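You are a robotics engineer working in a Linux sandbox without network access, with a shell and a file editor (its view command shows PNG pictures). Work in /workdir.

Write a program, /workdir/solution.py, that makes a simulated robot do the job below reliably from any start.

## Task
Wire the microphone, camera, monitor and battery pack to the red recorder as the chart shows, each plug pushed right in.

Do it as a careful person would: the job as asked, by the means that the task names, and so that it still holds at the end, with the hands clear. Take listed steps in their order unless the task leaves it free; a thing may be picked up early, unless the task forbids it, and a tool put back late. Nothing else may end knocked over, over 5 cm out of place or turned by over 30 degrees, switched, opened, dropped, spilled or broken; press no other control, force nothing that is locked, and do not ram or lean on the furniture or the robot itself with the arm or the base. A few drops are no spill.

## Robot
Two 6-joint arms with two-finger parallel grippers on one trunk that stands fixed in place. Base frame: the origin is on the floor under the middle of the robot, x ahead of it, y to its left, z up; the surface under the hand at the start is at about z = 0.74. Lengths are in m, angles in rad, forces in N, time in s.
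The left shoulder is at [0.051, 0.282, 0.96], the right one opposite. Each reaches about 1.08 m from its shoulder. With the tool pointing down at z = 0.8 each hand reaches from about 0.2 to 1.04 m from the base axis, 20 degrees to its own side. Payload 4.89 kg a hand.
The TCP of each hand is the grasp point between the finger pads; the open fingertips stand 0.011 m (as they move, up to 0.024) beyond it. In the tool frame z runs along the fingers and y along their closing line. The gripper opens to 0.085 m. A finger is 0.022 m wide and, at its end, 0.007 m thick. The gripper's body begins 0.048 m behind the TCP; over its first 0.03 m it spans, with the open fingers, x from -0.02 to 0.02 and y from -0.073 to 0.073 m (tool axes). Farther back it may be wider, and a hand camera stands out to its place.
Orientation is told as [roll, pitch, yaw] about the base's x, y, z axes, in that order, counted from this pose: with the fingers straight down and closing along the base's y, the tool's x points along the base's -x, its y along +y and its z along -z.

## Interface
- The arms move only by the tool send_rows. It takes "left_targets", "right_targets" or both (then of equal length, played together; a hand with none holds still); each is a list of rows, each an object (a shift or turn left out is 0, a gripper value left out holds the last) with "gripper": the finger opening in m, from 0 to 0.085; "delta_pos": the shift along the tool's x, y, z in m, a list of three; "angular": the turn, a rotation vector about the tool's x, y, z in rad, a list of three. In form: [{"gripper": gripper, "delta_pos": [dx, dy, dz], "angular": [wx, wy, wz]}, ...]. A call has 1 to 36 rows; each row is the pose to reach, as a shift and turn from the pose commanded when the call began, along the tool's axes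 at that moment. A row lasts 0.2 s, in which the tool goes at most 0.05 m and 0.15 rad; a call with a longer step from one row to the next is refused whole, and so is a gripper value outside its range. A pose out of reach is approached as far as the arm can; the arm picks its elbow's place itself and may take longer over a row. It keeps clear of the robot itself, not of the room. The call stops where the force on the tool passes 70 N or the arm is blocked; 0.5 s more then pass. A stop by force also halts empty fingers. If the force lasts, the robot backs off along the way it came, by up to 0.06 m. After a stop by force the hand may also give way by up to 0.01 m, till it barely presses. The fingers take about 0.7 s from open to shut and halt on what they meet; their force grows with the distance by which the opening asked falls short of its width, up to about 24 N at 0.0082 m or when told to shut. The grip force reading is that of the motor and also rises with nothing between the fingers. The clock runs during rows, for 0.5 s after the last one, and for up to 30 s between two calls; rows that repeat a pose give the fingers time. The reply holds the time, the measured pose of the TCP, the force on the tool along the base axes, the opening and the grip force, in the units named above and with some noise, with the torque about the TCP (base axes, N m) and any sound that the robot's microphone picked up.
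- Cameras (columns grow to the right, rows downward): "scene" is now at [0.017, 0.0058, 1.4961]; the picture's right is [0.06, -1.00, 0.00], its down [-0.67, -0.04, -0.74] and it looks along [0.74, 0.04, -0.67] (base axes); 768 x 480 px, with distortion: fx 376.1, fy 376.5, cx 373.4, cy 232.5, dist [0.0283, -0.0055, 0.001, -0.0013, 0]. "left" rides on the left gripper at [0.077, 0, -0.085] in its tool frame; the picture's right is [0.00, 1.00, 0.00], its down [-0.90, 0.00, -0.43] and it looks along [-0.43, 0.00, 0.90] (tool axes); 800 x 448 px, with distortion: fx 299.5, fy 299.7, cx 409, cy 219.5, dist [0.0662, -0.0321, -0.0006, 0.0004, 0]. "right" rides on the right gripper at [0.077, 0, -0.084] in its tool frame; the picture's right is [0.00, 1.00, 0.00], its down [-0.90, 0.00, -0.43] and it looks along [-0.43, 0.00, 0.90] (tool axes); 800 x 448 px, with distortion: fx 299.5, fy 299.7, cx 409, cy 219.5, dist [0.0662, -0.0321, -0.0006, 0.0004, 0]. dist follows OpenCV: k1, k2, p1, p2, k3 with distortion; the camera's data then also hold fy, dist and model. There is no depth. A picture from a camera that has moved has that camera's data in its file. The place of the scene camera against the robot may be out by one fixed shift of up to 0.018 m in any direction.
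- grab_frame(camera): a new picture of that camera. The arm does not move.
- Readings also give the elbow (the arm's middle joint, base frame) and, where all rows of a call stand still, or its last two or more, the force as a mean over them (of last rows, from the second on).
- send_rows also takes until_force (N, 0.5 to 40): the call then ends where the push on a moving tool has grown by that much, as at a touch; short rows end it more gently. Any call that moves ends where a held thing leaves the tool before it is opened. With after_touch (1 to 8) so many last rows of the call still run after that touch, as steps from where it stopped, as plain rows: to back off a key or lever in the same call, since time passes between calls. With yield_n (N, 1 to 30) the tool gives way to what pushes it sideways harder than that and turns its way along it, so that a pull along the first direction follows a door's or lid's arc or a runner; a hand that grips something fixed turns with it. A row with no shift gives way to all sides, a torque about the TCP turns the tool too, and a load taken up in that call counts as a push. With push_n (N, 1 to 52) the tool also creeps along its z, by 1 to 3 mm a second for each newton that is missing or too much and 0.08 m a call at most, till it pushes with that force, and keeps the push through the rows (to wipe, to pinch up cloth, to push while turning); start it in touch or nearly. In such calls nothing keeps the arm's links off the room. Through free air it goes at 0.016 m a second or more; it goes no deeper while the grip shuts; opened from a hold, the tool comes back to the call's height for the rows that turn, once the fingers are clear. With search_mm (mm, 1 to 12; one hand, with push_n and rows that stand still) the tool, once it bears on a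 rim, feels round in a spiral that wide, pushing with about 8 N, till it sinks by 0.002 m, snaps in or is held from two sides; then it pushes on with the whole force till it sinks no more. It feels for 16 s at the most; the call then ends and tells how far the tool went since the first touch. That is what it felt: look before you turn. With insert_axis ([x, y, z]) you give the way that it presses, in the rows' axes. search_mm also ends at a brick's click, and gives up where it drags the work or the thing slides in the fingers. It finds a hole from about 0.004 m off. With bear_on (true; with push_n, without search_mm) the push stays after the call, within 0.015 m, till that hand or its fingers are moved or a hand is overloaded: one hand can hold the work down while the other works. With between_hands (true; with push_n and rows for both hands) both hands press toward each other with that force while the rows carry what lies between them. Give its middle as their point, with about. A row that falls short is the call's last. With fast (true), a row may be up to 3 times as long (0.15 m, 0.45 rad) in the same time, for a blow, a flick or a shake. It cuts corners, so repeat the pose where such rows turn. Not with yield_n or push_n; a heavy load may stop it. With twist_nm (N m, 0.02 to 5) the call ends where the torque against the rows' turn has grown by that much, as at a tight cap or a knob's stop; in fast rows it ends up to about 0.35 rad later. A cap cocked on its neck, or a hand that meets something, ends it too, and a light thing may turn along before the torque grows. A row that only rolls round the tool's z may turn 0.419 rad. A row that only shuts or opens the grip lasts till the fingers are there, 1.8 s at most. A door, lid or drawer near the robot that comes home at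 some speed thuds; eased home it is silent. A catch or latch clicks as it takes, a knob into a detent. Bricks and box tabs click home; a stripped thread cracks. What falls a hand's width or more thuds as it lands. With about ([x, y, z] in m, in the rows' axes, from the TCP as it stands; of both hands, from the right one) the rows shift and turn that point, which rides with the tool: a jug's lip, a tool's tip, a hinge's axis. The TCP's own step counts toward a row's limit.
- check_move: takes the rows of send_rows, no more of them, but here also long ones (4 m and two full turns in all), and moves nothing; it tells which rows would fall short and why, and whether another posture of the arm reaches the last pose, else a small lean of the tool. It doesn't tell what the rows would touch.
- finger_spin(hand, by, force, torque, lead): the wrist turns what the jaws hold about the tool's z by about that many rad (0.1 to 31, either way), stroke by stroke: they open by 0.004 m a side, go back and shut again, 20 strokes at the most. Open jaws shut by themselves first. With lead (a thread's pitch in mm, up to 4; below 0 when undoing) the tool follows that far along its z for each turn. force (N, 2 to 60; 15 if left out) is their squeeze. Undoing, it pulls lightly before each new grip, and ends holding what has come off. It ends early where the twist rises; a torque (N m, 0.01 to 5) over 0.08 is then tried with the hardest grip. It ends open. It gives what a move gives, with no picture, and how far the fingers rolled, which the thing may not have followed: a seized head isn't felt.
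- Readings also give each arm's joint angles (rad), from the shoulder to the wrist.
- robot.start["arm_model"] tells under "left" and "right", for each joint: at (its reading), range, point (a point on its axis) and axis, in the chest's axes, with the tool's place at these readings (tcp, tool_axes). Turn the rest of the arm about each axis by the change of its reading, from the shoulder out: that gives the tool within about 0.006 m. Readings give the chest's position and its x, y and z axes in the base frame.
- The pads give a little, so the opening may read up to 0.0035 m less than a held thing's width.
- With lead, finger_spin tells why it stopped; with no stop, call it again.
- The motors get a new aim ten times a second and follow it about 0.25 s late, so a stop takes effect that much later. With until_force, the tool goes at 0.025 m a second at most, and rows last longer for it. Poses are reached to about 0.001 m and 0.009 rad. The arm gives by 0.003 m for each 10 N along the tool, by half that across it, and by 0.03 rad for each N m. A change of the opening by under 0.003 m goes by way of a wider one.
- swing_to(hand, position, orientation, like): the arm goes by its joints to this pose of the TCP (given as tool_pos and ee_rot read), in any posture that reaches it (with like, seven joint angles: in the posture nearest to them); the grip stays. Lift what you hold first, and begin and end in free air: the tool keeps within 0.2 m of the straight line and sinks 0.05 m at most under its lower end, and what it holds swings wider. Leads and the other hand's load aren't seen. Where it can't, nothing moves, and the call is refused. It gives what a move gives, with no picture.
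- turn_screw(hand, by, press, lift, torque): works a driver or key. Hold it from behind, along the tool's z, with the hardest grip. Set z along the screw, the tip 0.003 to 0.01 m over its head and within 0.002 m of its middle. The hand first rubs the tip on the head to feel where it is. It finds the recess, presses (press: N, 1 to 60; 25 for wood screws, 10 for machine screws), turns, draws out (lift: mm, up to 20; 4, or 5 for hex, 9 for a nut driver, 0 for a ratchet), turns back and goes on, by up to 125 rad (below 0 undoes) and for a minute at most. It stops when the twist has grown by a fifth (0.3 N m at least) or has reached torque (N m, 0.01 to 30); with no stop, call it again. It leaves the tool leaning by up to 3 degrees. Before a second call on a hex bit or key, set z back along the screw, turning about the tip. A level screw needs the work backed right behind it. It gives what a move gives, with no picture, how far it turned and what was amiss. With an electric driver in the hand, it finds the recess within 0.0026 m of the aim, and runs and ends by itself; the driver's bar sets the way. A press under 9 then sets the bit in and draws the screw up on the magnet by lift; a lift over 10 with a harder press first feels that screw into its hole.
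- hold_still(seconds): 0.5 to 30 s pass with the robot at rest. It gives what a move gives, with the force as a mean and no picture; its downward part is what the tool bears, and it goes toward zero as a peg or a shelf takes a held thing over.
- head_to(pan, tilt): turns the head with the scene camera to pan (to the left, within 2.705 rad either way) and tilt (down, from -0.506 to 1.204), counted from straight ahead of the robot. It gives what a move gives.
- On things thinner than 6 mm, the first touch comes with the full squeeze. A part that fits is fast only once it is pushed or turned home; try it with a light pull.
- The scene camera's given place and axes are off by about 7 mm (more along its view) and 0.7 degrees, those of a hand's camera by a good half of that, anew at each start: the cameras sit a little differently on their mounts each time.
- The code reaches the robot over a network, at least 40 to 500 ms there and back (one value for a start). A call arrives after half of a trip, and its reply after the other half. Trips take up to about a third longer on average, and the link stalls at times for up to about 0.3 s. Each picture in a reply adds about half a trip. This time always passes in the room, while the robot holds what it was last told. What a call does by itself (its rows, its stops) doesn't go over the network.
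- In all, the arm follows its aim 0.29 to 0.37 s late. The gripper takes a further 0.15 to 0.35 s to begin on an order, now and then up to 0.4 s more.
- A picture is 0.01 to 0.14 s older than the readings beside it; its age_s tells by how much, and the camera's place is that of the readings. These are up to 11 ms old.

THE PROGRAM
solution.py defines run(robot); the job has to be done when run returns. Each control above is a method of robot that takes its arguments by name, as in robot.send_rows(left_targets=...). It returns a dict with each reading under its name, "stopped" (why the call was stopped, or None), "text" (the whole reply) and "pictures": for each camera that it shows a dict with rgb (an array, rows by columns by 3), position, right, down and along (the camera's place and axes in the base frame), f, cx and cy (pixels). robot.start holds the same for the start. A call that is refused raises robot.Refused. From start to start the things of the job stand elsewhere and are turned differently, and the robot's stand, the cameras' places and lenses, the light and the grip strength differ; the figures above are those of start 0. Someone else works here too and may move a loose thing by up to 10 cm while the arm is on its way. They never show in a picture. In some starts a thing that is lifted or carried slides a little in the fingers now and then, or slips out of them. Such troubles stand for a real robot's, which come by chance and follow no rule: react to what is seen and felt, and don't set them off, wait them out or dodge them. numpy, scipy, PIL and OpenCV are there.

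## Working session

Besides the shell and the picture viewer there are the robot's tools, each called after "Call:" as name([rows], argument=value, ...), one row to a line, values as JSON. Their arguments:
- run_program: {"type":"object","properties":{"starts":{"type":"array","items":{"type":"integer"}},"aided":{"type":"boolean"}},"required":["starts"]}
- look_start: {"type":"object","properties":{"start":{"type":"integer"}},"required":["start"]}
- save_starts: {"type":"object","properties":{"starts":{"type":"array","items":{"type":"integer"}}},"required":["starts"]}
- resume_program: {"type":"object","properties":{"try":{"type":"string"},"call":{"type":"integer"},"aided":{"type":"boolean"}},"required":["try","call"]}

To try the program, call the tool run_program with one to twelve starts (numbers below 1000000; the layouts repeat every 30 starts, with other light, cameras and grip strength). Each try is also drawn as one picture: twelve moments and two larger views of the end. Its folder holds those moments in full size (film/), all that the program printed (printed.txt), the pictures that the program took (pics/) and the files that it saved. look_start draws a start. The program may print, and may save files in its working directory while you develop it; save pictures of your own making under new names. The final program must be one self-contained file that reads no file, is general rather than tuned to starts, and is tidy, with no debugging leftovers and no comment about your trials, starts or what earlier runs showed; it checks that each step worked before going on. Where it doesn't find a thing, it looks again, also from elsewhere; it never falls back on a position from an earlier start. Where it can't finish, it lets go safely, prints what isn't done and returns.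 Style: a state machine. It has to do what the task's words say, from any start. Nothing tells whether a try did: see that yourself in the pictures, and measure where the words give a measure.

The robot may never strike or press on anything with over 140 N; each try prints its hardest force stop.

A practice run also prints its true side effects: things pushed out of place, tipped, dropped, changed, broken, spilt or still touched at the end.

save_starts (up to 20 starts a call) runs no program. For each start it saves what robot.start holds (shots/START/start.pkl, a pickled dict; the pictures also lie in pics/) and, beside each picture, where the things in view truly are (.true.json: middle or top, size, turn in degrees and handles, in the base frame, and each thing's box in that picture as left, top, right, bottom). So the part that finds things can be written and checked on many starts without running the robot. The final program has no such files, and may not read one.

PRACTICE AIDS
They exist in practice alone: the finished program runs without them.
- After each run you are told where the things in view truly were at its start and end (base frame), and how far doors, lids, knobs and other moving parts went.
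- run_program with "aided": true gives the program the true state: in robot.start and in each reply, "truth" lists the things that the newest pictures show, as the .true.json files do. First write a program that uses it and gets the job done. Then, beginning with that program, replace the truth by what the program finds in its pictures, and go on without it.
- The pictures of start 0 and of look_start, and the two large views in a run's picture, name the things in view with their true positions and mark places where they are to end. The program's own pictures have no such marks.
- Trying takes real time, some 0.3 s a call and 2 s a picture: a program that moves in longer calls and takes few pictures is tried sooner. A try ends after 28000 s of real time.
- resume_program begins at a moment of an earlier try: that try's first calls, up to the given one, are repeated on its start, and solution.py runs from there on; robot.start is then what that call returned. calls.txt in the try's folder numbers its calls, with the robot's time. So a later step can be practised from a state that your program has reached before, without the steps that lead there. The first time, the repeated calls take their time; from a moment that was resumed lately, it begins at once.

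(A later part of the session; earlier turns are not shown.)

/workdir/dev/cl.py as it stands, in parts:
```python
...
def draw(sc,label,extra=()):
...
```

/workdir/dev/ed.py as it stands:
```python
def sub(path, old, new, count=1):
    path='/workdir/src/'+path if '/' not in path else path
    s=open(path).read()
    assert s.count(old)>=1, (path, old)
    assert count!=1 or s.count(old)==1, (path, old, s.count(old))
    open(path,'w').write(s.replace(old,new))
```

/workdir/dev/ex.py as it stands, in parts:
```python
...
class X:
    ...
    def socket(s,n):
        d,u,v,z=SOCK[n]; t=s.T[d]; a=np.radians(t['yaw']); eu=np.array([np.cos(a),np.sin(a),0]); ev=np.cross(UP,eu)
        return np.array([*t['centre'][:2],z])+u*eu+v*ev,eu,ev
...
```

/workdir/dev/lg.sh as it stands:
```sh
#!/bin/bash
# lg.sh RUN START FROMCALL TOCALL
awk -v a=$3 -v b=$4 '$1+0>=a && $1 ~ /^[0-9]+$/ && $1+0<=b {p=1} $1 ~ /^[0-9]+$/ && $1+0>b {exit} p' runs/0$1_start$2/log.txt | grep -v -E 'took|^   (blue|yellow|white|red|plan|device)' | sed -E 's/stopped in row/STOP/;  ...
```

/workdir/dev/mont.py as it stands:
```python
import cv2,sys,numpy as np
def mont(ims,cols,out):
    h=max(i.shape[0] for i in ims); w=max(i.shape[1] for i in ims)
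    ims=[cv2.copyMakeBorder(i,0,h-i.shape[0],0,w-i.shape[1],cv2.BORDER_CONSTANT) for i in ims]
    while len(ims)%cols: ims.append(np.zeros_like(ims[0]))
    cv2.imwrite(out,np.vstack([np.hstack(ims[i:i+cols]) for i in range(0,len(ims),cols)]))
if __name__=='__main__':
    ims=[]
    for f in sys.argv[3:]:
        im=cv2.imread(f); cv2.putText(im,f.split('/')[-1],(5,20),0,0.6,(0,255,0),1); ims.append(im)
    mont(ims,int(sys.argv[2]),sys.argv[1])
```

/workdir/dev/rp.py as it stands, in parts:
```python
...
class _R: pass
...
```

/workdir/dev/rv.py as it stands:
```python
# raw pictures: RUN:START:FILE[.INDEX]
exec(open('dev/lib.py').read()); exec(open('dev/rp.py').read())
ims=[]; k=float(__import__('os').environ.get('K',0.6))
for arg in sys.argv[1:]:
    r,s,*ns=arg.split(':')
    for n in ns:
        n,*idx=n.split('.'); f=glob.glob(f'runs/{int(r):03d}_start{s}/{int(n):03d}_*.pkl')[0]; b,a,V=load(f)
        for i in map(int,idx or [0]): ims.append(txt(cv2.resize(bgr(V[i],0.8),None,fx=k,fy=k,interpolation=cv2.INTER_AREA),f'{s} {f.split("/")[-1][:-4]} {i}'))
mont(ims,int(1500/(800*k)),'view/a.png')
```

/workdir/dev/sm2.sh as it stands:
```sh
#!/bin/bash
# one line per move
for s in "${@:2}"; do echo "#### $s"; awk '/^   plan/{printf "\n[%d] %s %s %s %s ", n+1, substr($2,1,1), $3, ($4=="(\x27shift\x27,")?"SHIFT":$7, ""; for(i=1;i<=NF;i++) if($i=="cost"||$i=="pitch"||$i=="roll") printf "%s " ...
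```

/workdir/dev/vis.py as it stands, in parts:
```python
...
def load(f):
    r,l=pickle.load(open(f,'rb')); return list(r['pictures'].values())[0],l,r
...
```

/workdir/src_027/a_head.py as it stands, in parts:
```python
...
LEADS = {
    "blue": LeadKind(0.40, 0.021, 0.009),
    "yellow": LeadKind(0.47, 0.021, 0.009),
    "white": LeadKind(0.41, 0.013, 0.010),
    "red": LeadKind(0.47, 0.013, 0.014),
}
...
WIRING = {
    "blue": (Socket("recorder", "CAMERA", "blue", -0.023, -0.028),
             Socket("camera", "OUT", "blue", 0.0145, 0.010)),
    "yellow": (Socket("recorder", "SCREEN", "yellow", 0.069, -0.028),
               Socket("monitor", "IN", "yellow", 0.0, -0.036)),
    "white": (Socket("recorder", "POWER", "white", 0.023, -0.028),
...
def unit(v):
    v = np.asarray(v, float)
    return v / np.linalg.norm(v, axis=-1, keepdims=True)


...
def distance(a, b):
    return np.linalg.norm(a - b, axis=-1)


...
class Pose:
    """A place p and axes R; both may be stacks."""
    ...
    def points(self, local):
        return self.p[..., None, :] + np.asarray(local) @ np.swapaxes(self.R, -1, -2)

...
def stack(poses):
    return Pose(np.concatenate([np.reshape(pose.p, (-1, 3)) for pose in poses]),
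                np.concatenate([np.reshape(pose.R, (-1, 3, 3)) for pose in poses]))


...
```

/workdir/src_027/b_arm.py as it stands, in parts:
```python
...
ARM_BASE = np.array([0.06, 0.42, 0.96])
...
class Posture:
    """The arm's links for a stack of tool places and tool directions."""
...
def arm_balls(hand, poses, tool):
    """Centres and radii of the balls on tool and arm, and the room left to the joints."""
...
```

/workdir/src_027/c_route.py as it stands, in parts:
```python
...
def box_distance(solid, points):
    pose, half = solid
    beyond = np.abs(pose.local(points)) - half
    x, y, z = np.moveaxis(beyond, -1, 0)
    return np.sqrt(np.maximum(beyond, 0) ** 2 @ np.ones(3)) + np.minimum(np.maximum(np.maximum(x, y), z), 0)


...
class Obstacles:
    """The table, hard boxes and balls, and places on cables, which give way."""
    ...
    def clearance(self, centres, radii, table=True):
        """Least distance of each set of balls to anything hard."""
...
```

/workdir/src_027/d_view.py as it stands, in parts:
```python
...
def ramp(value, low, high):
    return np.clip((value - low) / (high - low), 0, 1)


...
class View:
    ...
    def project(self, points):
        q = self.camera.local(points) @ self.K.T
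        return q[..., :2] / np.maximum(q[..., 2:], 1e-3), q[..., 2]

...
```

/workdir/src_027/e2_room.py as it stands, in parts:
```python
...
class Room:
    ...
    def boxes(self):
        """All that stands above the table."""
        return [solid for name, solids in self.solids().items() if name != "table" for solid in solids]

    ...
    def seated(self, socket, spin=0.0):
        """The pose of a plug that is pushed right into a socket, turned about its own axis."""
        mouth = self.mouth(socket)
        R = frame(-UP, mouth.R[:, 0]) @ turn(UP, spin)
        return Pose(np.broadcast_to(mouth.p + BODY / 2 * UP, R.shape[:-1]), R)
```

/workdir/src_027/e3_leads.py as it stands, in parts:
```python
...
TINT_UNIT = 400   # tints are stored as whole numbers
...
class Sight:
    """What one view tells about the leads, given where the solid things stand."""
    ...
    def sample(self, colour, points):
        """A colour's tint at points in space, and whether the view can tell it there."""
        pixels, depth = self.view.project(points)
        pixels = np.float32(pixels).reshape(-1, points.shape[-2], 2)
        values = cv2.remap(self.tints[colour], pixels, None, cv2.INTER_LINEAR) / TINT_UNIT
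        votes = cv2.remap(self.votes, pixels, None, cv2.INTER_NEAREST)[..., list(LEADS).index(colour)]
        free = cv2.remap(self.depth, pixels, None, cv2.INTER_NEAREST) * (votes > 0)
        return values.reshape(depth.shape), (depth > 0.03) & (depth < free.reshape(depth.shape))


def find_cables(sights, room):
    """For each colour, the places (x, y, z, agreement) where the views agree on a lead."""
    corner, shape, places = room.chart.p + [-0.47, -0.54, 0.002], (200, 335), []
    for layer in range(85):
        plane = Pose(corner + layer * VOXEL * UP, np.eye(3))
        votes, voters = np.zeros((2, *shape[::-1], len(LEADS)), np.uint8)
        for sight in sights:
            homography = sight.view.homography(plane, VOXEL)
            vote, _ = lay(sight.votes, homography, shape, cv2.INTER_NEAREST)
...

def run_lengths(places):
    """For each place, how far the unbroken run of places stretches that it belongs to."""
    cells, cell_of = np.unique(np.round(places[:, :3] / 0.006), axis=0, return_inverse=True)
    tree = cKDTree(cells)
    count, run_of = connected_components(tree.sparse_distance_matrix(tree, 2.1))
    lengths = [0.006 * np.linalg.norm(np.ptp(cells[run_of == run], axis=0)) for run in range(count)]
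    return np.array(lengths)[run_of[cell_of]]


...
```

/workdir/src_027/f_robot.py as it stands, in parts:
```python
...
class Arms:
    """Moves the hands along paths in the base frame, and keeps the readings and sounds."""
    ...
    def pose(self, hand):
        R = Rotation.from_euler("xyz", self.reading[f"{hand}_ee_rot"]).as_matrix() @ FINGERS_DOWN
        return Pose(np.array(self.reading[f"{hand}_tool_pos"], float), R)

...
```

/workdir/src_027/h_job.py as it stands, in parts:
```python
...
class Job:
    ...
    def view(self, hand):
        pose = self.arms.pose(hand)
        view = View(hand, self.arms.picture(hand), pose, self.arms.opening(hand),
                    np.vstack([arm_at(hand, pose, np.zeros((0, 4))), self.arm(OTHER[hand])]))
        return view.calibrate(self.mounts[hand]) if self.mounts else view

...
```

View /workdir/view/a.png

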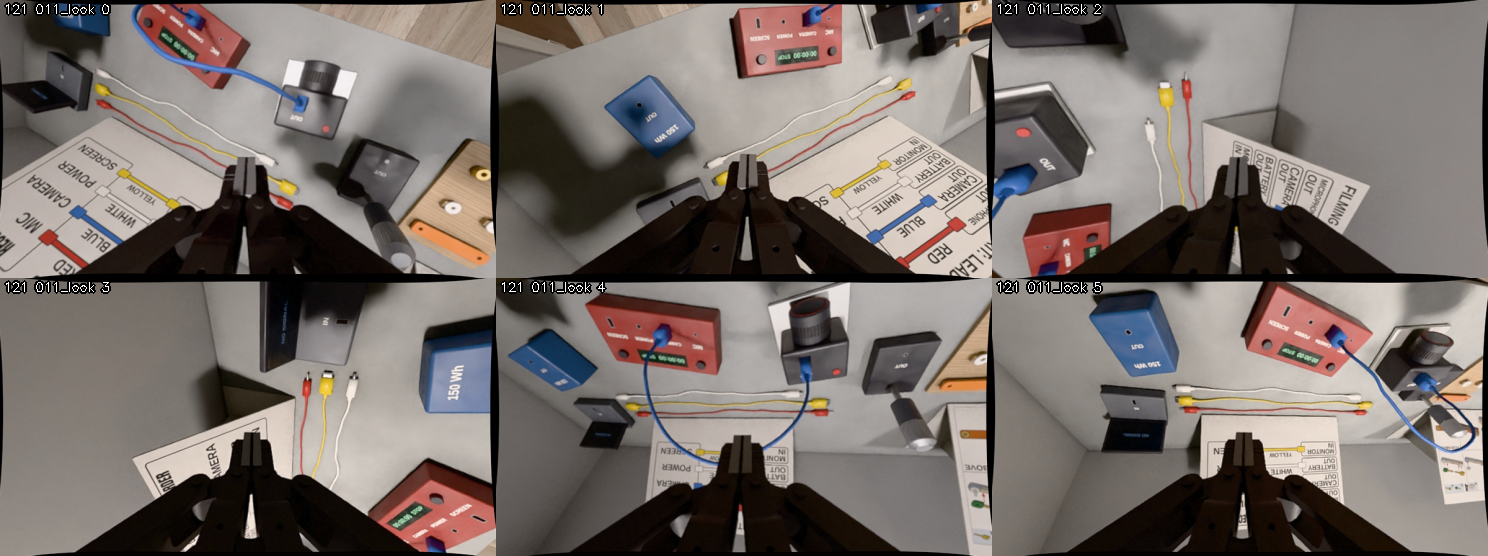

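```bash
cd /workdir; cat dev/lib.py dev/ed.py; cat > /tmp/e1.py <<'EOF'
exec(open('/workdir/dev/ed.py').read())
sub('e3_leads.py','''        return values.reshape(depth.shape), (depth > 0.03) & (depth < free.reshape(depth.shape))
''','''        return values.reshape(depth.shape), (depth > 0.03) & (depth < free.reshape(depth.shape))

    def support(self, colour, points):
        """1 where the view shows a lead at points in space, below 0 where it shows none."""
        pixels, depth = self.view.project(points)
        values, votes, free = (cv2.remap(image, np.float32(pixels)[:, None], None, cv2.INTER_NEAREST)[:, 0]
                               for image in (self.tints[colour], self.votes, self.depth))
        votes = votes[:, list(LEADS).index(colour)]
        unsure = 0.3 if colour == "white" else 0.6 * ramp(values / TINT_UNIT, 0.3, 1.1)
        return (np.where(votes > 0, (votes - 1.0) / 16, unsure) - 0.3) * (depth > 0.03) * (depth < free)
''')
sub('e3_leads.py','''def run_lengths(places):''','''def follow_lead(sights, room, colour, start, end):
    """The likeliest course of a cable from one plug to the other, also where few views show it."""
    rng, solids, step = np.random.default_rng(0), Obstacles(room.boxes()), 0.012
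    paths, scores = start.points([(0, 0, -0.015), (0, 0, -0.015 - step)])[None], np.zeros(1)
    goal = end.p - 0.04 * end.R[:, 2]
    for left in np.arange(LEADS[colour].length - 2 * step - 0.025, 0, -step):
        parents = np.arange(8000) % len(paths)
        before = unit(paths[parents, -1] - paths[parents, -2])
        heading = unit(before + rng.choice((0.08, 0.25), (8000, 1)) * rng.standard_normal((8000, 3)))
        places = paths[parents, -1] + step * heading
        scores = scores[parents] + sum(sight.support(colour, places) for sight in sights)
        scores -= 4 * np.sum((heading - before) ** 2, 1)
        scores += 300 * np.minimum(solids.clearance(places[:, None], 0), 0)
        outlook = scores - 300 * np.maximum(distance(places, goal) - left, 0)
        order = np.argsort(-outlook)
        _, first = np.unique(np.round(places[order] / 0.005) @ [1, 1e3, 1e6], return_index=True)
        kept = order[np.sort(first)[:500]]
        paths, scores = np.concatenate([paths[parents[kept]], places[kept, None]], 1), scores[kept]
    return np.linspace(paths[0, :-1], paths[0, 1:], 3, endpoint=False, axis=1).reshape(-1, 3)


def run_lengths(places):''')
EOF
python3 /tmp/e1.py; cat > dev/fl.py <<'EOF'
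# lead tracer on saved looks: RUN:START:N ...
exec(open('dev/cl.py').read().split("if __name__")[0]); import time
ims=[]
for arg in sys.argv[1:]:
    r,s,*ns=arg.split(':')
    for n in ns:
        f=glob.glob(f'runs/{int(r):03d}_start{s}/{int(n):03d}_*.pkl')[0]; b,a,V=load(f); sc=a['scene']; S=[Sight(v,sc.room) for v in V]; ex=[]; t=time.time()
        for col in LEADS:
            E=[sc.room.seated(k) for k in WIRING[col] if k in sc.plugged]
            if E and len(E+sc.loose[col])==2:
                E+=sc.loose[col]; ex+=[follow_lead(S,sc.room,col,*E),follow_lead(S,sc.room,col,*E[::-1])]
        print(s,n,len(ex),round(time.time()-t,1))
        ims.append(draw(sc,f'{s} {f.split("/")[-1][:-4]}',ex))
mont(ims,3,'view/a.png')
EOF
python3 dev/fl.py 27:121:11 27:124:11 27:123:11:21:31 27:139:31
```

```text
import glob
for _f in sorted(glob.glob('/workdir/src/[a-y]*_*.py')): exec(compile(open(_f).read(),_f,'exec'))
import pickle,time
np.set_printoptions(precision=3,suppress=True,linewidth=160)
def sub(path, old, new, count=1):
    path='/workdir/src/'+path if '/' not in path else path
    s=open(path).read()
    assert s.count(old)>=1, (path, old)
    assert count!=1 or s.count(old)==1, (path, old, s.count(old))
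    open(path,'w').write(s.replace(old,new))
121 11 2 0.8
124 11 2 0.8
123 11 2 0.8
123 21 6 2.5
123 31 6 2.5
139 31 6 2.5
```

View /workdir/view/a.png

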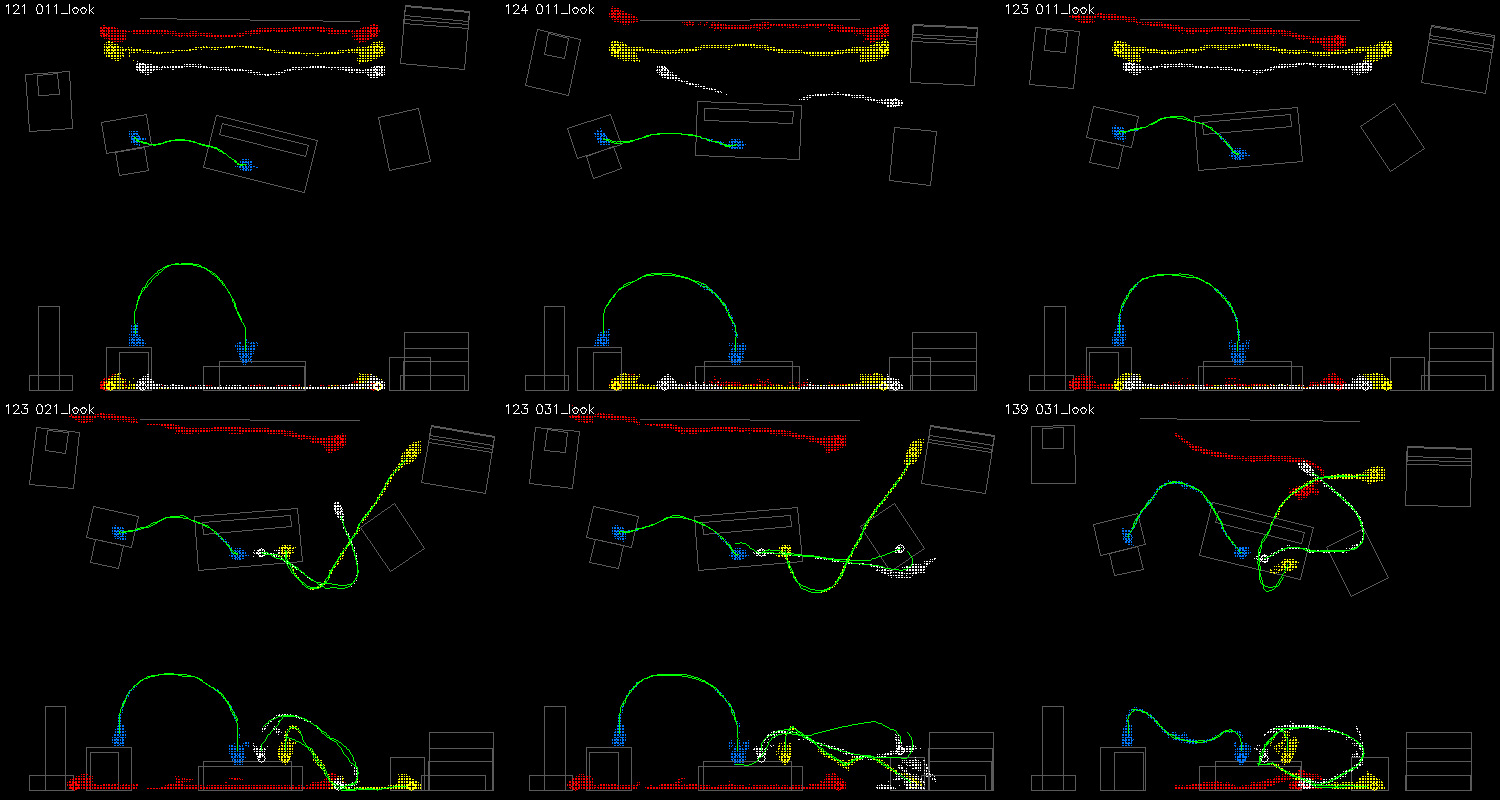

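```bash
cd /workdir; for s in 134 139 125 127 144 120 122; do echo $s $(ls runs/027_start$s | grep look | cut -c1-3 | tr '\n' ' '); done; python3 dev/fl.py 27:123:36:44:63 27:139:$(ls runs/027_start139 | grep look | cut -c1-3 | tail -3 | sed 's/^0*//' | paste -sd:) 27:134:$(ls runs/027_start134 | grep look | cut -c1-3 | tail -5 | sed -n '1p;3p;5p' | sed 's/^0*//' | paste -sd:)
```

```text
134 010 015 020 025 030 034 038 042 046 051 056 061 066 071 075 080
139 011 016 021 026 031 036 041 046 051
125 006 011 016 020 025 030 035 039 043 048 053 058 063 067 072 077 081 086 090 094 098 103 107 111 115 119
127 006 010 015 019 023 028 033 038 043 048 053 057 062 066 069 072 075 079 082 086 089 092
144 010 015 019 024 029 034 039 044 048 052 056 060 064 068 073 077 082 087 091 095 099 103 107
120 006 011 016 021 026 030 035 040 045 048 051 054 057 060 063 066 069 072 075
122 010 015 020 025 030 034 039 044 049 054 059 062 065 068 071 074 077 080 083
123 36 8 3.7
123 44 8 3.7
123 63 8 3.5
139 41 6 2.5
139 46 8 3.5
139 51 8 3.5
134 61 6 2.9
134 71 8 3.6
134 80 8 3.6
```

View /workdir/view/a.png

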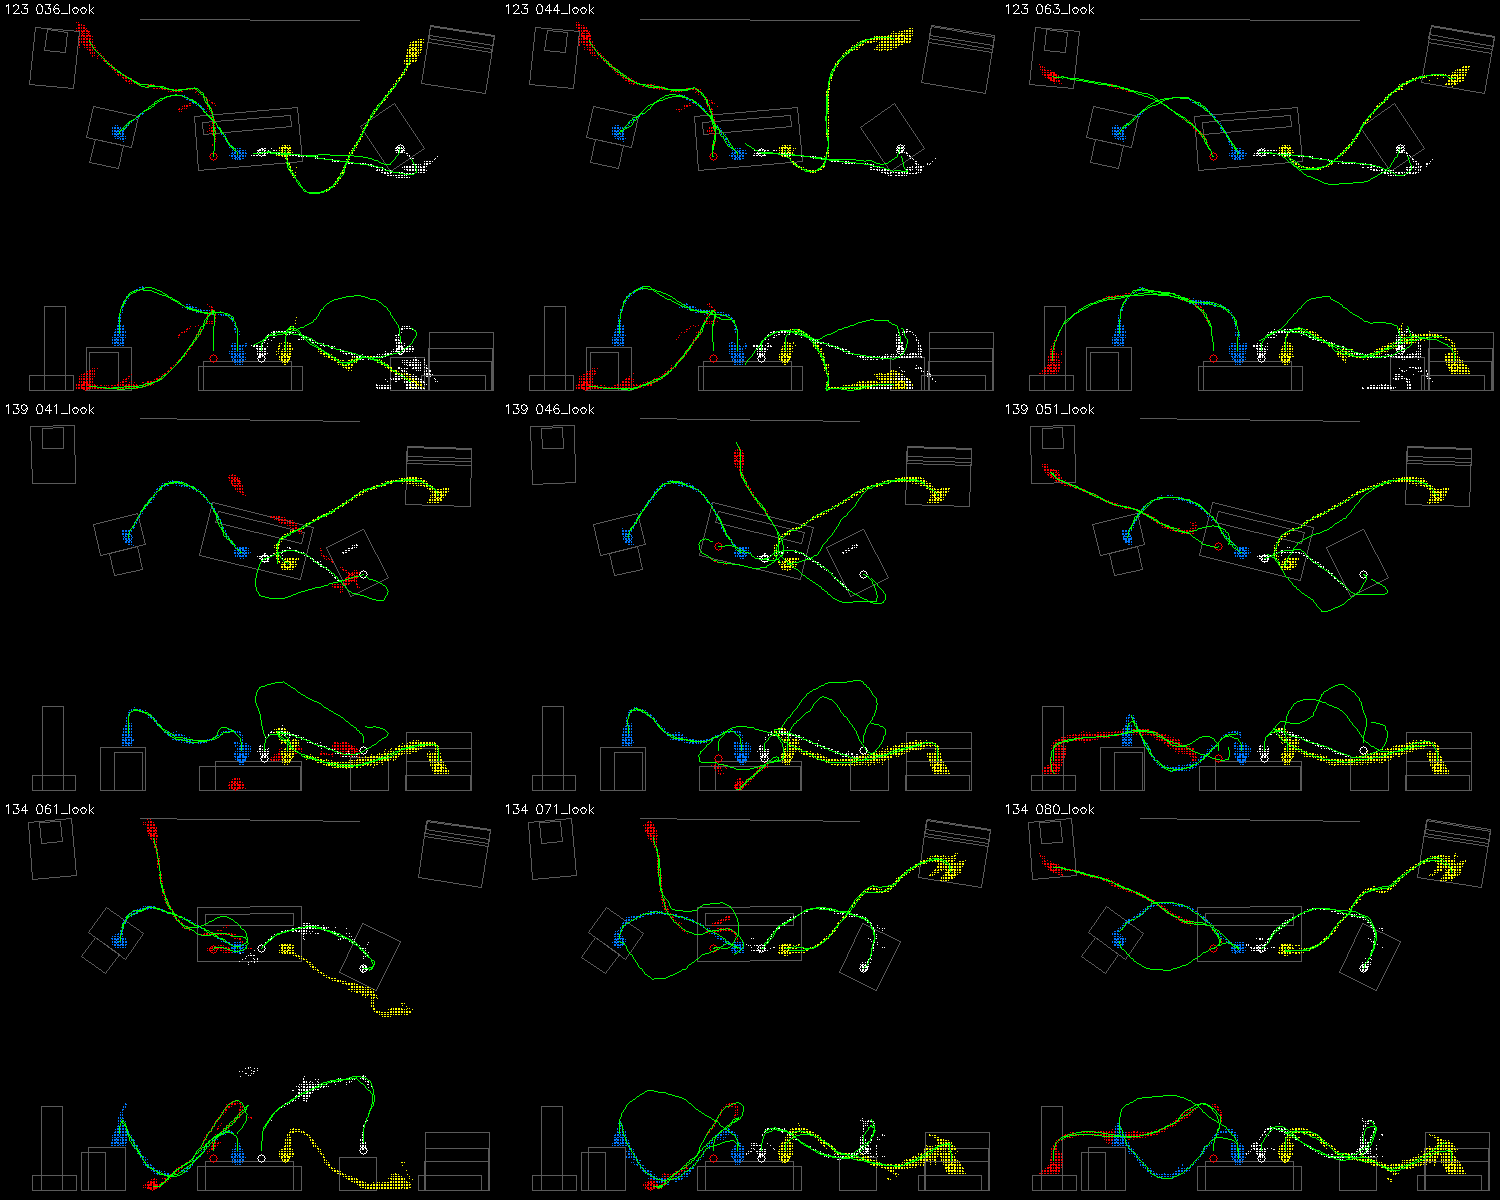

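```bash
cd /workdir; python3 - <<'EOF'
import glob,re,numpy as np
F=[];W=[]
for f in glob.glob('runs/027_*/log.txt'):
    st=None
    for l in open(f):
        if l.startswith('=='): st=l.split()[1]
        m=re.match(r'(\d+) t(\d+) (\w) n(\d+) (.*?)p\[(.*?)\] F\[(.*?)\] T(\S+) w(\S+) (.*)',l)
        if m and st=='aim': F.append(np.linalg.norm(np.array(m[7].split(),float)))
        if m and 'until' in m[5] and st in('aim','let_go','take','recover','lay_down') and 'stopped' in m[10] and int(m[4])>3: W.append((f[14:17],m[1],st,m[5],m[7],m[8],m[10][:100]))
print(np.percentile(F,[50,75,90,95,99]),len(F))
for w in W[:6]: print(w)
print(len(W))
import collections; print(collections.Counter((w[2],w[3]) for w in W))
EOF
cat > /tmp/el.py <<'EOF'
exec(open('dev/lib.py').read()); exec(open('dev/rp.py').read())
E=[]
for f in glob.glob('runs/027_start12[0235]/*_aim.pkl')+glob.glob('runs/027_start12[0235]/*_take.pkl'):
    d=pickle.load(open(f,'rb'))
    for cam,p,rd,tr in d['pics']:
        ro=_R(); ro.start=rd; P=stack([Arms(ro).pose(cam)]); po=Posture(cam,P.p,P.R[...,2]); e=((po.elbow-0.138*po.across+ARM_BASE)*po.m)[0]; e2=((po.elbow+ARM_BASE)*po.m)[0]
        E.append(np.r_[(np.array(rd[cam+'_elbow'])-e)*po.m,(np.array(rd[cam+'_elbow'])-e2)*po.m])
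E=np.array(E); print(len(E),E.mean(0),E.std(0),np.abs(E).max(0))
EOF
python3 /tmp/el.py; dev/sm2.sh 27 131; grep -n -i "forearm\|blocked" runs/027_*/log.txt | cut -c1-220
```

```text
[0.83366121 1.13797433 1.52248601 2.01333987 3.28125   ] 144
('125', '263', 'aim', 'until=6 ', '-1.6  0.9 -2.1', '0.21', ' stopped in row 2 (right hand): the force on the tool changed by as much as was asked; the comma ')
('125', '685', 'recover', 'until=4 ', '-0.6  0.8  1.7', '0.05', ' stopped in row 1 (right hand): the force on the tool changed by as much as was asked; the comma ')
('144', '383', 'aim', 'until=6 ', '-1.8 -0.8 -1.6', '0.37', ' stopped in row 2 (left hand): the force on the tool changed by as much as was asked; the comman ')
('144', '738', 'let_go', 'until=4 ', '-0.2  0.9 -0.2', '0.01', ' stopped in row 3 (right hand): the force on the tool changed by as much as was asked; the comma ')
('144', '742', 'recover', 'until=6 ', ' 1.9 -0.4  1. ', '0.07', ' stopped in row 2 (right hand): the force on the tool changed by as much as was asked; the comma ')
5
Counter({('aim', 'until=6 '): 2, ('recover', 'until=4 '): 1, ('let_go', 'until=4 '): 1, ('recover', 'until=6 '): 1})
101 [ 0.013  0.125 -0.    -0.001 -0.007 -0.   ] [0.037 0.009 0.001 0.002 0.001 0.001] [0.105 0.134 0.004 0.006 0.01  0.004]
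#### 131

[3] l red SHIFT 11.4/13.4 110 -18 lead_round !the red plug is not in the fingers 
[8] l red SHIFT 13.7/18.8 110 -24 lead_round draw_out THUD@130 !a move was stopped: stopped in row 1 (left ha !the left hand is not empty !the left hand is not empty !the left hand is not empty !the left hand is not empty !the left hand is not empty !the left hand is not empty !the left hand is not empty !the left hand is not empty !the left hand is not empty !the left hand is not empty 
runs/027_start122/log.txt:425:329 t835 r n5 push_=16 searc=4 p[806.2 255.6 810.8] F[ 0.8  0.3 -0.7] T0.04 w0.0131  stopped in row 5 (right hand): the arm was blocked (forearm on something outside) 
runs/027_start122/log.txt:426:330 t836 r n5 push_=20 searc=4 p[809.  256.7 813.5] F[-0.8 -0.5 -0.1] T0.04 w0.0126  stopped in row 5 (right hand): the arm was blocked (forearm on something outside) 
runs/027_start122/log.txt:430:334 t845 r n5 push_=16 searc=6 p[804.2 255.3 804.3] F[-5.  -2.7 -0.1] T0.18 w0.0126  stopped in row 5 (right hand): the arm was blocked (forearm on something outside) 
runs/027_start122/log.txt:431:335 t847 r n5 push_=20 searc=6 p[804.3 255.6 805.5] F[-7.2 -4.5  7.5] T0.51 w0.0126  stopped in row 5 (right hand): the arm was blocked (forearm on something outside) 
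```

```bash
cd /workdir; grep -n -B14 -A3 "^329 " runs/027_start122/log.txt | cut -c1-200 | head -30; cat > /tmp/fa.py <<'EOF'
exec(open('dev/lib.py').read()); exec(open('dev/rp.py').read())
for f in sorted(glob.glob('runs/027_start122/*_aim.pkl'))[-4:]:
    b,a,V=load(f); m=a['move']; 
    if not V or m.socket.device!='microphone': continue
    sc=b['scene']; T=V[0].tool; T=Pose(np.array([0.8062,0.2556,0.8108]),T.R)
    c,r,_=arm_balls(m.hand,stack([T]),np.zeros((0,4)))
    print(f,T.R[:,2],V[0].reading['right_joint angles'])
    for n,bs in sc.room.solids().items():
        g=np.min([box_distance(s,c[0])-r for s in bs],0)
        if g.min()<0.03: print(n,(1000*g).round())
    print(c[0].round(3)); print(sc.room.devices['camera'].p,[ (t['name'],t['centre'],t.get('size')) for t in V[0].truth if t['name'] in('camera','microphone')])
EOF
python3 /tmp/fa.py; dev/lg.sh 27 131 20 140
```

```text
411-320 t815 r n2  p[878.3   8.1 783.3] F[-0.1 -0.1 -0.1] T0.05 w0.0220   
412-321 t817 r n2 until=5 p[889.3   8.8 767.8] F[ 0.4 -0.9  0.5] T0.04 w0.0220   
413-322 t819 r n1  p[889.2   8.8 767.8] F[-0.3 -0.6  0. ] T0.02 w0.0131   
414-323 t820 r n2  p[889.8   7.1 797.5] F[0.1 0.  0.2] T0.03 w0.0131   
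415-   take took 44s cpu 2s file 46
416-== aim (call 323)
417-324 t823 r n2 until=4 p[889.    7.3 808.9] F[-0.7 -0.3 -1. ] T0.02 w0.0131   
418-325 t828 r n23  p[802.8 253.4 865.9] F[ 0.8 -0.3  0.2] T0.04 w0.0131   
419-   device microphone 1 0.82
420-   inhand err [ 0.4  0.3 -0.8] mouth moved [-0.1 -0.1  0. ]
421-   aim took 30s cpu 1s file 47
422-== insert (call 326)
423-327 t831 r n3  p[805.1 253.1 815.3] F[ 0.  -0.7  0.9] T0.03 w0.0131   
424-328 t832 r n2  p[803.8 253.9 816.9] F[-0.3 -0.7  0.2] T0.01 w0.0131   
425:329 t835 r n5 push_=16 searc=4 p[806.2 255.6 810.8] F[ 0.8  0.3 -0.7] T0.04 w0.0131  stopped in row 5 (right hand): the arm was blocked (forearm on something outside) 
426-330 t836 r n5 push_=20 searc=4 p[809.  256.7 813.5] F[-0.8 -0.5 -0.1] T0.04 w0.0126  stopped in row 5 (right hand): the arm was blocked (forearm on something outside) 
427-331 t838 r n1  p[809.7 256.5 820.5] F[0.5 0.2 0.8] T0.03 w0.0126   
428-332 t839 r n2  p[803.2 253.5 815.5] F[ 0.1 -0.7  0.1] T0.02 w0.0126   
runs/027_start122/047_aim.pkl [ 0.756  0.326 -0.568] [0.651, 1.227, 0.0, 0.826, 3.005, 1.772, 0.147]
camera [489. 395. 389. 331. 278. 226. 175. 123.  72.  22.  35.  24.  41.  40.  64.]
[[ 0.206 -0.135  1.032]
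 [ 0.305 -0.061  1.063]
 [ 0.388 -0.17   1.063]
 [ 0.441 -0.128  1.024]
 [ 0.477 -0.1    0.998]
 [ 0.512 -0.072  0.971]
 [ 0.548 -0.044  0.945]
 [ 0.583 -0.016  0.919]
 [ 0.619  0.012  0.893]
 [ 0.654  0.041  0.867]
 [ 0.668  0.022  0.867]
 [ 0.616  0.09   0.867]
 [ 0.577  0.142  0.867]
 [ 0.566  0.133  0.846]
 [ 0.6    0.159  0.907]]
[0.705 0.126 0.74 ] [('microphone', [0.86, 0.257, 0.82], [0.084, 0.11, 0.16]), ('camera', [0.705, 0.127, 0.781], [0.116, 0.11, 0.082])]
runs/027_start122/052_aim.pkl [ 0.257 -0.656 -0.71 ] [-0.145, 0.068, 0.0, 1.791, 1.861, 1.573, -0.147]
[[0.297 0.325 1.165]
 [0.388 0.342 1.253]
 [0.362 0.478 1.253]
 [0.414 0.486 1.196]
 [0.449 0.492 1.157]
 [0.484 0.498 1.119]
 [0.519 0.503 1.08 ]
 [0.554 0.509 1.042]
 [0.589 0.515 1.003]
 [0.624 0.521 0.965]
 [0.619 0.543 0.965]
 [0.635 0.46  0.965]
 [0.647 0.396 0.965]
 [0.623 0.391 0.96 ]
 [0.696 0.405 0.974]]
[0.711 0.133 0.74 ] [('microphone', [0.86, 0.258, 0.82], [0.084, 0.11, 0.16])]
runs/027_start122/057_aim.pkl [ 0.234 -0.666 -0.708] [-0.143, 0.07, 0.0, 1.791, 1.862, 1.574, -0.15]
[[0.298 0.325 1.165]
 [0.389 0.343 1.253]
 [0.363 0.478 1.253]
 [0.416 0.487 1.196]
 [0.451 0.493 1.158]
 [0.487 0.499 1.12 ]
 [0.522 0.505 1.082]
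 [0.557 0.511 1.044]
 [0.593 0.517 1.006]
 [0.628 0.523 0.968]
 [0.624 0.545 0.968]
 [0.64  0.462 0.968]
 [0.652 0.398 0.968]
 [0.628 0.393 0.964]
 [0.701 0.407 0.975]]
[0.708 0.136 0.74 ] [('camera', [0.708, 0.137, 0.781], [0.116, 0.11, 0.082]), ('microphone', [0.86, 0.258, 0.82], [0.084, 0.11, 0.16])]
21 r n6 p[579 -359 1031] F[0 0 -0] T0.03 w002 
22 l n18 p[1031 194 805] F[0 0 0.] T0.03 w279 
24 l n2 p[1034 186 791] F[0 0 -0] T0.04 w279 
25 l n2 p[1035. 188. 789] F[0 0 -0] T0.04 w279 
26 l n2 until=5 p[1040 182 772] F[0 -0 0] T0.03 w279 
27 l n1 p[1040 182 772] F[0 0 0] T0.01 w181 
28 l n1 until=3 p[1041 182 770] F[-0 0 0] T0.05 w181 STOP 1: 
29 l n1 p[1041 182 772] F[-0 0 2] T0.01 w139 
30 l n1 p[1041 182 771] F[0. 0. -0] T0.03 w179 
31 l n1 until=5 p[1042 182. 769] F[0 0 0] T0.02 w179 STOP 1: 
32 l n1 p[1042 181 771] F[-0 0. 3] T0.01 w137 
33 l n1 p[1042. 181 769] F[-0 0 1.] T0.02 w173 
34 l n1 until=5 p[1043. 181 769] F[0 0 2] T0.06 w169 STOP 1: 
35 l n1 p[1043 181 771] F[0 0 4.] T0.04 w140 
36 l n1 p[1043 181 771] F[-1 -0 3] T0.07 w140 
== lead_round (call 36)
37 r n17 p[1057. -336 803] F[-0 0 -0] T0.03 w303 
39 r n2 p[1061 -335 790] F[0 0 -0] T0.02 w303 
40 r n2 p[1062 -335 789] F[1. 0 -0] T0.01 w303 
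41 r n2 until=5 p[1072 -336 770] F[0 -0 1] T0.07 w303 
42 r n1 p[1072 -336 769] F[-0 0 0] T0.02 w176 
43 r n1 until=3 p[1072 -336 768] F[1 -0 0] T0.04 w176 STOP 1: 
44 r n1 p[1073 -336 772.] F[-1 0 6] T0.11 w002 
TROUBLE the red plug is not in the fingers
== recover (call 44)
45 r n1 p[1073 -336 772] F[0 0 0] T0.03 w229 
46 l n1 p[1043 181 771] F[-0 0 0.] T0.02 w237 
47 r n2 p[1058 -334 794] F[0 0 0] T0.04 w229 
48 r n1 until=6 p[1041 -333 823] F[-0 0. 0] T0.01 w229 
49 r n17 p[871 -300 1011] F[0 0 0] T0.02 w229 
50 l n2 p[1032 188 798.] F[-0 0 0] T0.02 w237 
51 l n1 until=6 p[1028 192 806] F[0. 0 -0] T0.01 w237 
52 l n20 p[869 139 1010] F[0 -0 -0] T0.02 w237 
== survey (call 52)
53 l n1 p[869 139 1010] F[-0 -0 0] T0.03 w001 
54 r n1 p[871 -300 1011] F[-0 0 0] T0.01 w001 
55 l n7 p[682 281. 1018] F[0 -0 0] T0.04 w001 
58 l n12 p[778 200 1003] F[-0 0 -1] T0.02 w001 
61 l n12 p[799 138 999] F[-0 0 -0] T0.02 w001 
64 l n9 p[869. 241 999] F[0 -0 -0] T0.03 w001 
67 l n8 p[822 318. 998] F[0 0 -0] T0.05 w001 
70 l n10 p[659 320 1002] F[0 0 -0] T0.05 w001 
 snags [('red', 'chart', array([210. , 210. , 48.1, 49]))]
== choose (call 72)
== take_caught (call 72)
73 r n5 p[578 -358 1029] F[-0 -0 -0] T0.02 w001 
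74 l n18 p[1025 194 798] F[0 -0 -0] T0.03 w259 
76 l n2 p[1033 188 791] F[0 -0 -0] T0.04 w259 
77 l n2 p[1033. 187 790] F[0. 0 0] T0.03 w259 
78 l n2 until=5 p[1041 182 772] F[-0 -0 -0] T0.04 w259 
79 l n1 p[1041 182 772] F[0 0 0] T0.03 w180 
80 l n1 until=3 p[1041 182 769] F[-0 -0 1] T0.02 w180 STOP 1: 
81 l n1 p[1041 181 771] F[0 -0 2] T0.06 w137 
82 l n1 p[1041 182 769] F[-0 -0 1.] T0.04 w179 
83 l n1 until=5 p[1041 181 769] F[0 -0 0] T0.05 w179 STOP 1: 
84 l n1 p[1042 181 771] F[-1 -2 3] T0.07 w141 
85 l n1 p[1041 181 771] F[0 -1. -0] T0.02 w175 
86 l n1 until=5 p[1043 180 769] F[0 0 2] T0.05 w173 STOP 1: 
87 l n1 p[1043 180 770] F[-1 -0 5] T0.04 w145 
88 l n1 p[1042 180 771] F[0 -1 4] T0.05 w139 
== lead_round (call 88)
89 r n18 p[1065 -335 804] F[0 0 0] T0.03 w256 
91 r n2 p[1075. -332 789.] F[-0 0 0] T0.03 w256 
92 r n2 p[1074 -333 790] F[0 0 -0] T0.02 w256 
93 r n2 until=5 p[1083 -333 771] F[-0 0 -0] T0.06 w256 
94 r n1 p[1083 -333 771] F[-0 0 -0] T0.01 w180 
95 r n1 until=3 p[1083 -333 769] F[0 -0 1] T0.03 w175 STOP 1: 
96 r n1 p[1083 -333 770] F[1 -0 1] T0.02 w142 
97 r n1 p[1083 -333 769] F[0 0 1] T0.06 w177 
98 r n1 until=5 p[1084. -333 769] F[-0 0. 1] T0.06 w177 STOP 1: 
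99 r n1 p[1084 -333 771.] F[-0 0 2] T0.02 w145 
100 r n1 p[1083 -332 769] F[0. 0 1] T0.07 w177 
101 r n1 until=5 p[1083 -333. 769] F[-0 0 1.] T0.02 w179 STOP 1: 
102 r n1 p[1083 -333. 770] F[0 -0 3] T0.04 w144 
103 l n1 until=3 p[1041 164 772] F[-0 -0 -0] T0.01 w137 STOP 1: 
104 r n10 p[1026 -323 770] F[0 1. 3] T0.08 w141 
105 r n11 p[1022 -313 773] F[1 -3 8] T0.31 w135 
106 r n6 p[1013 -296 771] F[3 -7 12] T0.49 w132 
107 r n8 p[1010 -285 775] F[0 -11 19] T0.65 w132 
108 r n19 p[1013 -280 770] F[-4. -11 20] T0.40 w137 
109 r n8 p[1015 -270 769.] F[-1 -14 20] T0.45 w137 
110 r n6 p[1010 -255 767] F[0 -20. 14] T0.43 w137 
111 r n5 p[1010 -226 768.] F[1 -9 4] T0.28 w132 
112 r n2 p[1012 -209 774.] F[-0 -3 -0] T0.16 w132 
113 r n2 p[1009 -184 779] F[-0 -2 -2] T0.12 w132 
114 r n3 p[1012 -152 779] F[-0 -5. -1] T0.19 w132 
115 r n7 p[1012 -176 781.] F[-0 -0 0] T0.02 w132 
116 r n8 p[1011 -205 778] F[0 0 0] T0.04 w132 
117 r n15 p[1013 -227 775] F[-0 1 0] T0.05 w132 
118 r n8 p[1014 -254 774] F[-0 1 0] T0.07 w132 
119 r n1 p[1014 -255. 774] F[1 0 0] T0.02 w228 
120 r n2 p[1004 -244 799] F[-0 -0 0] T0.03 w228 
121 r n1 until=6 p[991 -235 828] F[-0 0 0] T0.04 w228 
== hold_chart (call 121)
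122 r n11 p[1036 -158 823] F[0 0 -0] T0.01 w228 
123 r n1 p[1036 -157 823] F[0 -0 -0] T0.01 w001 
124 r n2 until=6 p[1055 -144 799] F[-1 0 0] T0.04 w001 STOP 2: 
== draw_out (call 124)
125 l n1 p[1041 179. 772] F[0 -2 3] T0.08 w131 
126 l n10 p[1021 169 773] F[1 -1 4.] T0.16 w131 
127 l n14 p[1009 158 777] F[0 -0 -0] T0.03 w131 
128 l n12 p[1002 140 785] F[0 0 -0] T0.09 w131 
129 l n6 p[1001 121 787] F[0 2 -0] T0.24 w131 
130 l n6 p[987 94. 797] F[-0 1. 0] T0.04 w262 THUD 
131 l n3 p[986 94 795.] F[-0 -0 -0] T0.05 w267 STOP 1: the held thing left the tool 
TROUBLE a move was stopped: STOP 1: the held thing left the tool; the commanded pose is now the measured one
== recover (call 131)
132 l n20 p[1045 181 791] F[0. 0 -0] T0.04 w301 
133 l n1 until=4 p[1042. 180. 773] F[-0 -0 0] T0.03 w304 
134 l n1 p[1042. 179 772] F[0 -0 -0] T0.02 w337 
135 r n2 p[1036 -156 820] F[0 -0 -0] T0.01 w001 
136 r n1 until=8 p[1018. -165 843] F[0 0 -0] T0.05 w001 
137 r n8 p[865 -303 1011] F[-0 0 0] T0.05 w001 
138 l n2 p[1030. 188 799] F[-0 0. 0.] T0.02 w356 
139 l n1 until=8 p[1020 194. 815] F[0 -0 -0] T0.04 w357 
140 l n20 p[868 137 1011] F[0 -0 0] T0.02 w362 
== survey (call 140)
```

```bash
cd /workdir; python3 - <<'EOF'
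import pickle,glob
d=pickle.load(open(sorted(glob.glob('shots/*/start.pkl'))[0],'rb'))
for j in d['arm_model']['right'].get('joints',d['arm_model']['right']): print(j)
EOF
sed -n 428,440p runs/027_start122/log.txt | cut -c1-200; python3 dev/fl.py 27:122:44:49; K=0.62 python3 dev/rv.py 27:122:47.0 ; cp view/a.png view/b.png; python3 dev/fl.py 27:122:44:49
```

```text
at
range
point
axis
slides
tcp
tool_axes
332 t839 r n2  p[803.2 253.5 815.5] F[ 0.1 -0.7  0.1] T0.02 w0.0126   
333 t840 r n2  p[804.4 254.5 816.2] F[ 0.4 -0.7 -0.7] T0.02 w0.0126   
334 t845 r n5 push_=16 searc=6 p[804.2 255.3 804.3] F[-5.  -2.7 -0.1] T0.18 w0.0126  stopped in row 5 (right hand): the arm was blocked (forearm on something outside) 
335 t847 r n5 push_=20 searc=6 p[804.3 255.6 805.5] F[-7.2 -4.5  7.5] T0.51 w0.0126  stopped in row 5 (right hand): the arm was blocked (forearm on something outside) 
336 t849 r n2  p[805.6 255.8 819.7] F[ 0.5  0.1 -0.3] T0.02 w0.0126   
TROUBLE the red plug in microphone OUT did not go in
   insert took 53s cpu 0s file 47
== recover (call 336)
337 t856 r n25  p[887.2  18.9 813.8] F[-1.2 -0.3 -0.3] T0.03 w0.0134   
338 t858 r n2 until=6 p[888.9   7.8 787. ] F[-0.7 -0.6 -0.5] T0.04 w0.0134   
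339 t860 r n1 until=4 p[888.9   8.7 768. ] F[-0.4  0.3  2.1] T0.02 w0.0134   
340 t862 r n1  p[888.9   8.5 766.7] F[-0.1  0.3  0.2] T0.01 w0.0236   
341 t866 l n9  p[ 773.5  103.1 1009.3] F[-0.1 -0.8  0. ] T0.05 w0.0001   
122 44 8 3.8
122 49 8 3.7
122 44 8 3.8
122 49 8 3.6
```

View /workdir/view/a.png

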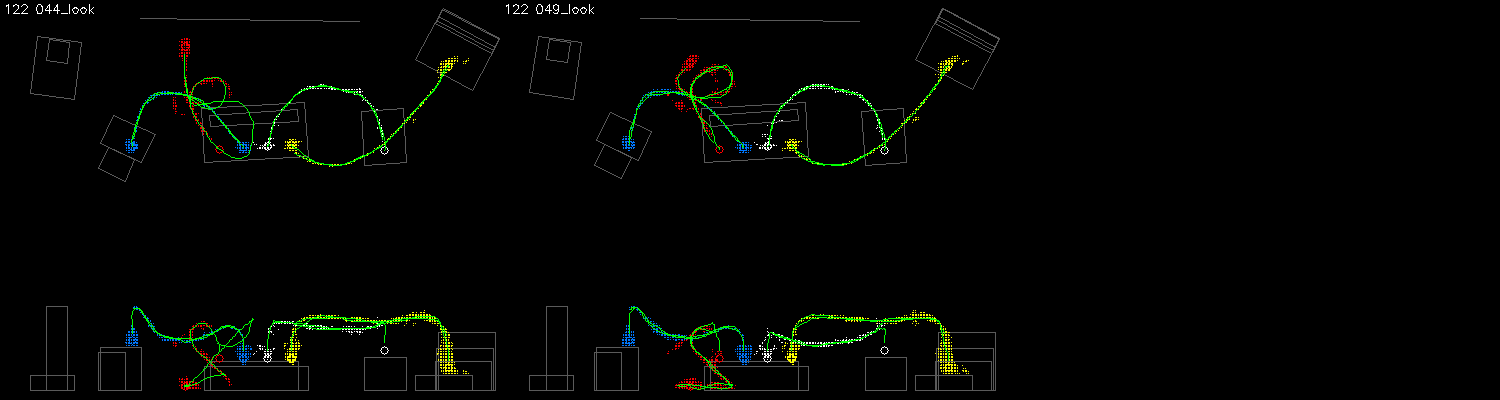

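```bash
cd /workdir; python3 -c "
import cv2; a=cv2.imread('runs/027_start131/film.png'); print(a.shape)"; dev/lg.sh 27 131 140 150
```

```text
(1000, 1280, 3)
140 l n20 p[868 137 1011] F[0 -0 0] T0.02 w362 
== survey (call 140)
141 l n1 p[868 137 1011] F[0 0 -0] T0.04 w362 
142 l n1 p[868 137 1011] F[0. 0. 0] T0.02 w370 
TROUBLE the left hand is not empty
== recover (call 142)
== survey (call 142)
143 l n1 p[868 137 1011] F[-0 0 0] T0.04 w370 
144 l n1 p[868 137 1011] F[0 0 0] T0.05 w368 
TROUBLE the left hand is not empty
== recover (call 144)
== survey (call 144)
145 l n1 p[868 137 1011] F[0 -0 -0] T0.02 w369 
146 l n1 p[868 137 1011] F[-1 -0 -0] T0.02 w371 
TROUBLE the left hand is not empty
== recover (call 146)
== survey (call 146)
147 l n1 p[868 137 1011] F[-0 0 0] T0.03 w371 
148 l n1 p[868 137 1011] F[0 0 0.] T0.03 w376 
TROUBLE the left hand is not empty
== recover (call 148)
== survey (call 148)
149 l n1 p[868 137 1011] F[0 -0 -0] T0.03 w373 
150 l n1 p[868 137 1011] F[0 0 0.] T0.02 w376 
TROUBLE the left hand is not empty
== recover (call 150)
== survey (call 150)
```

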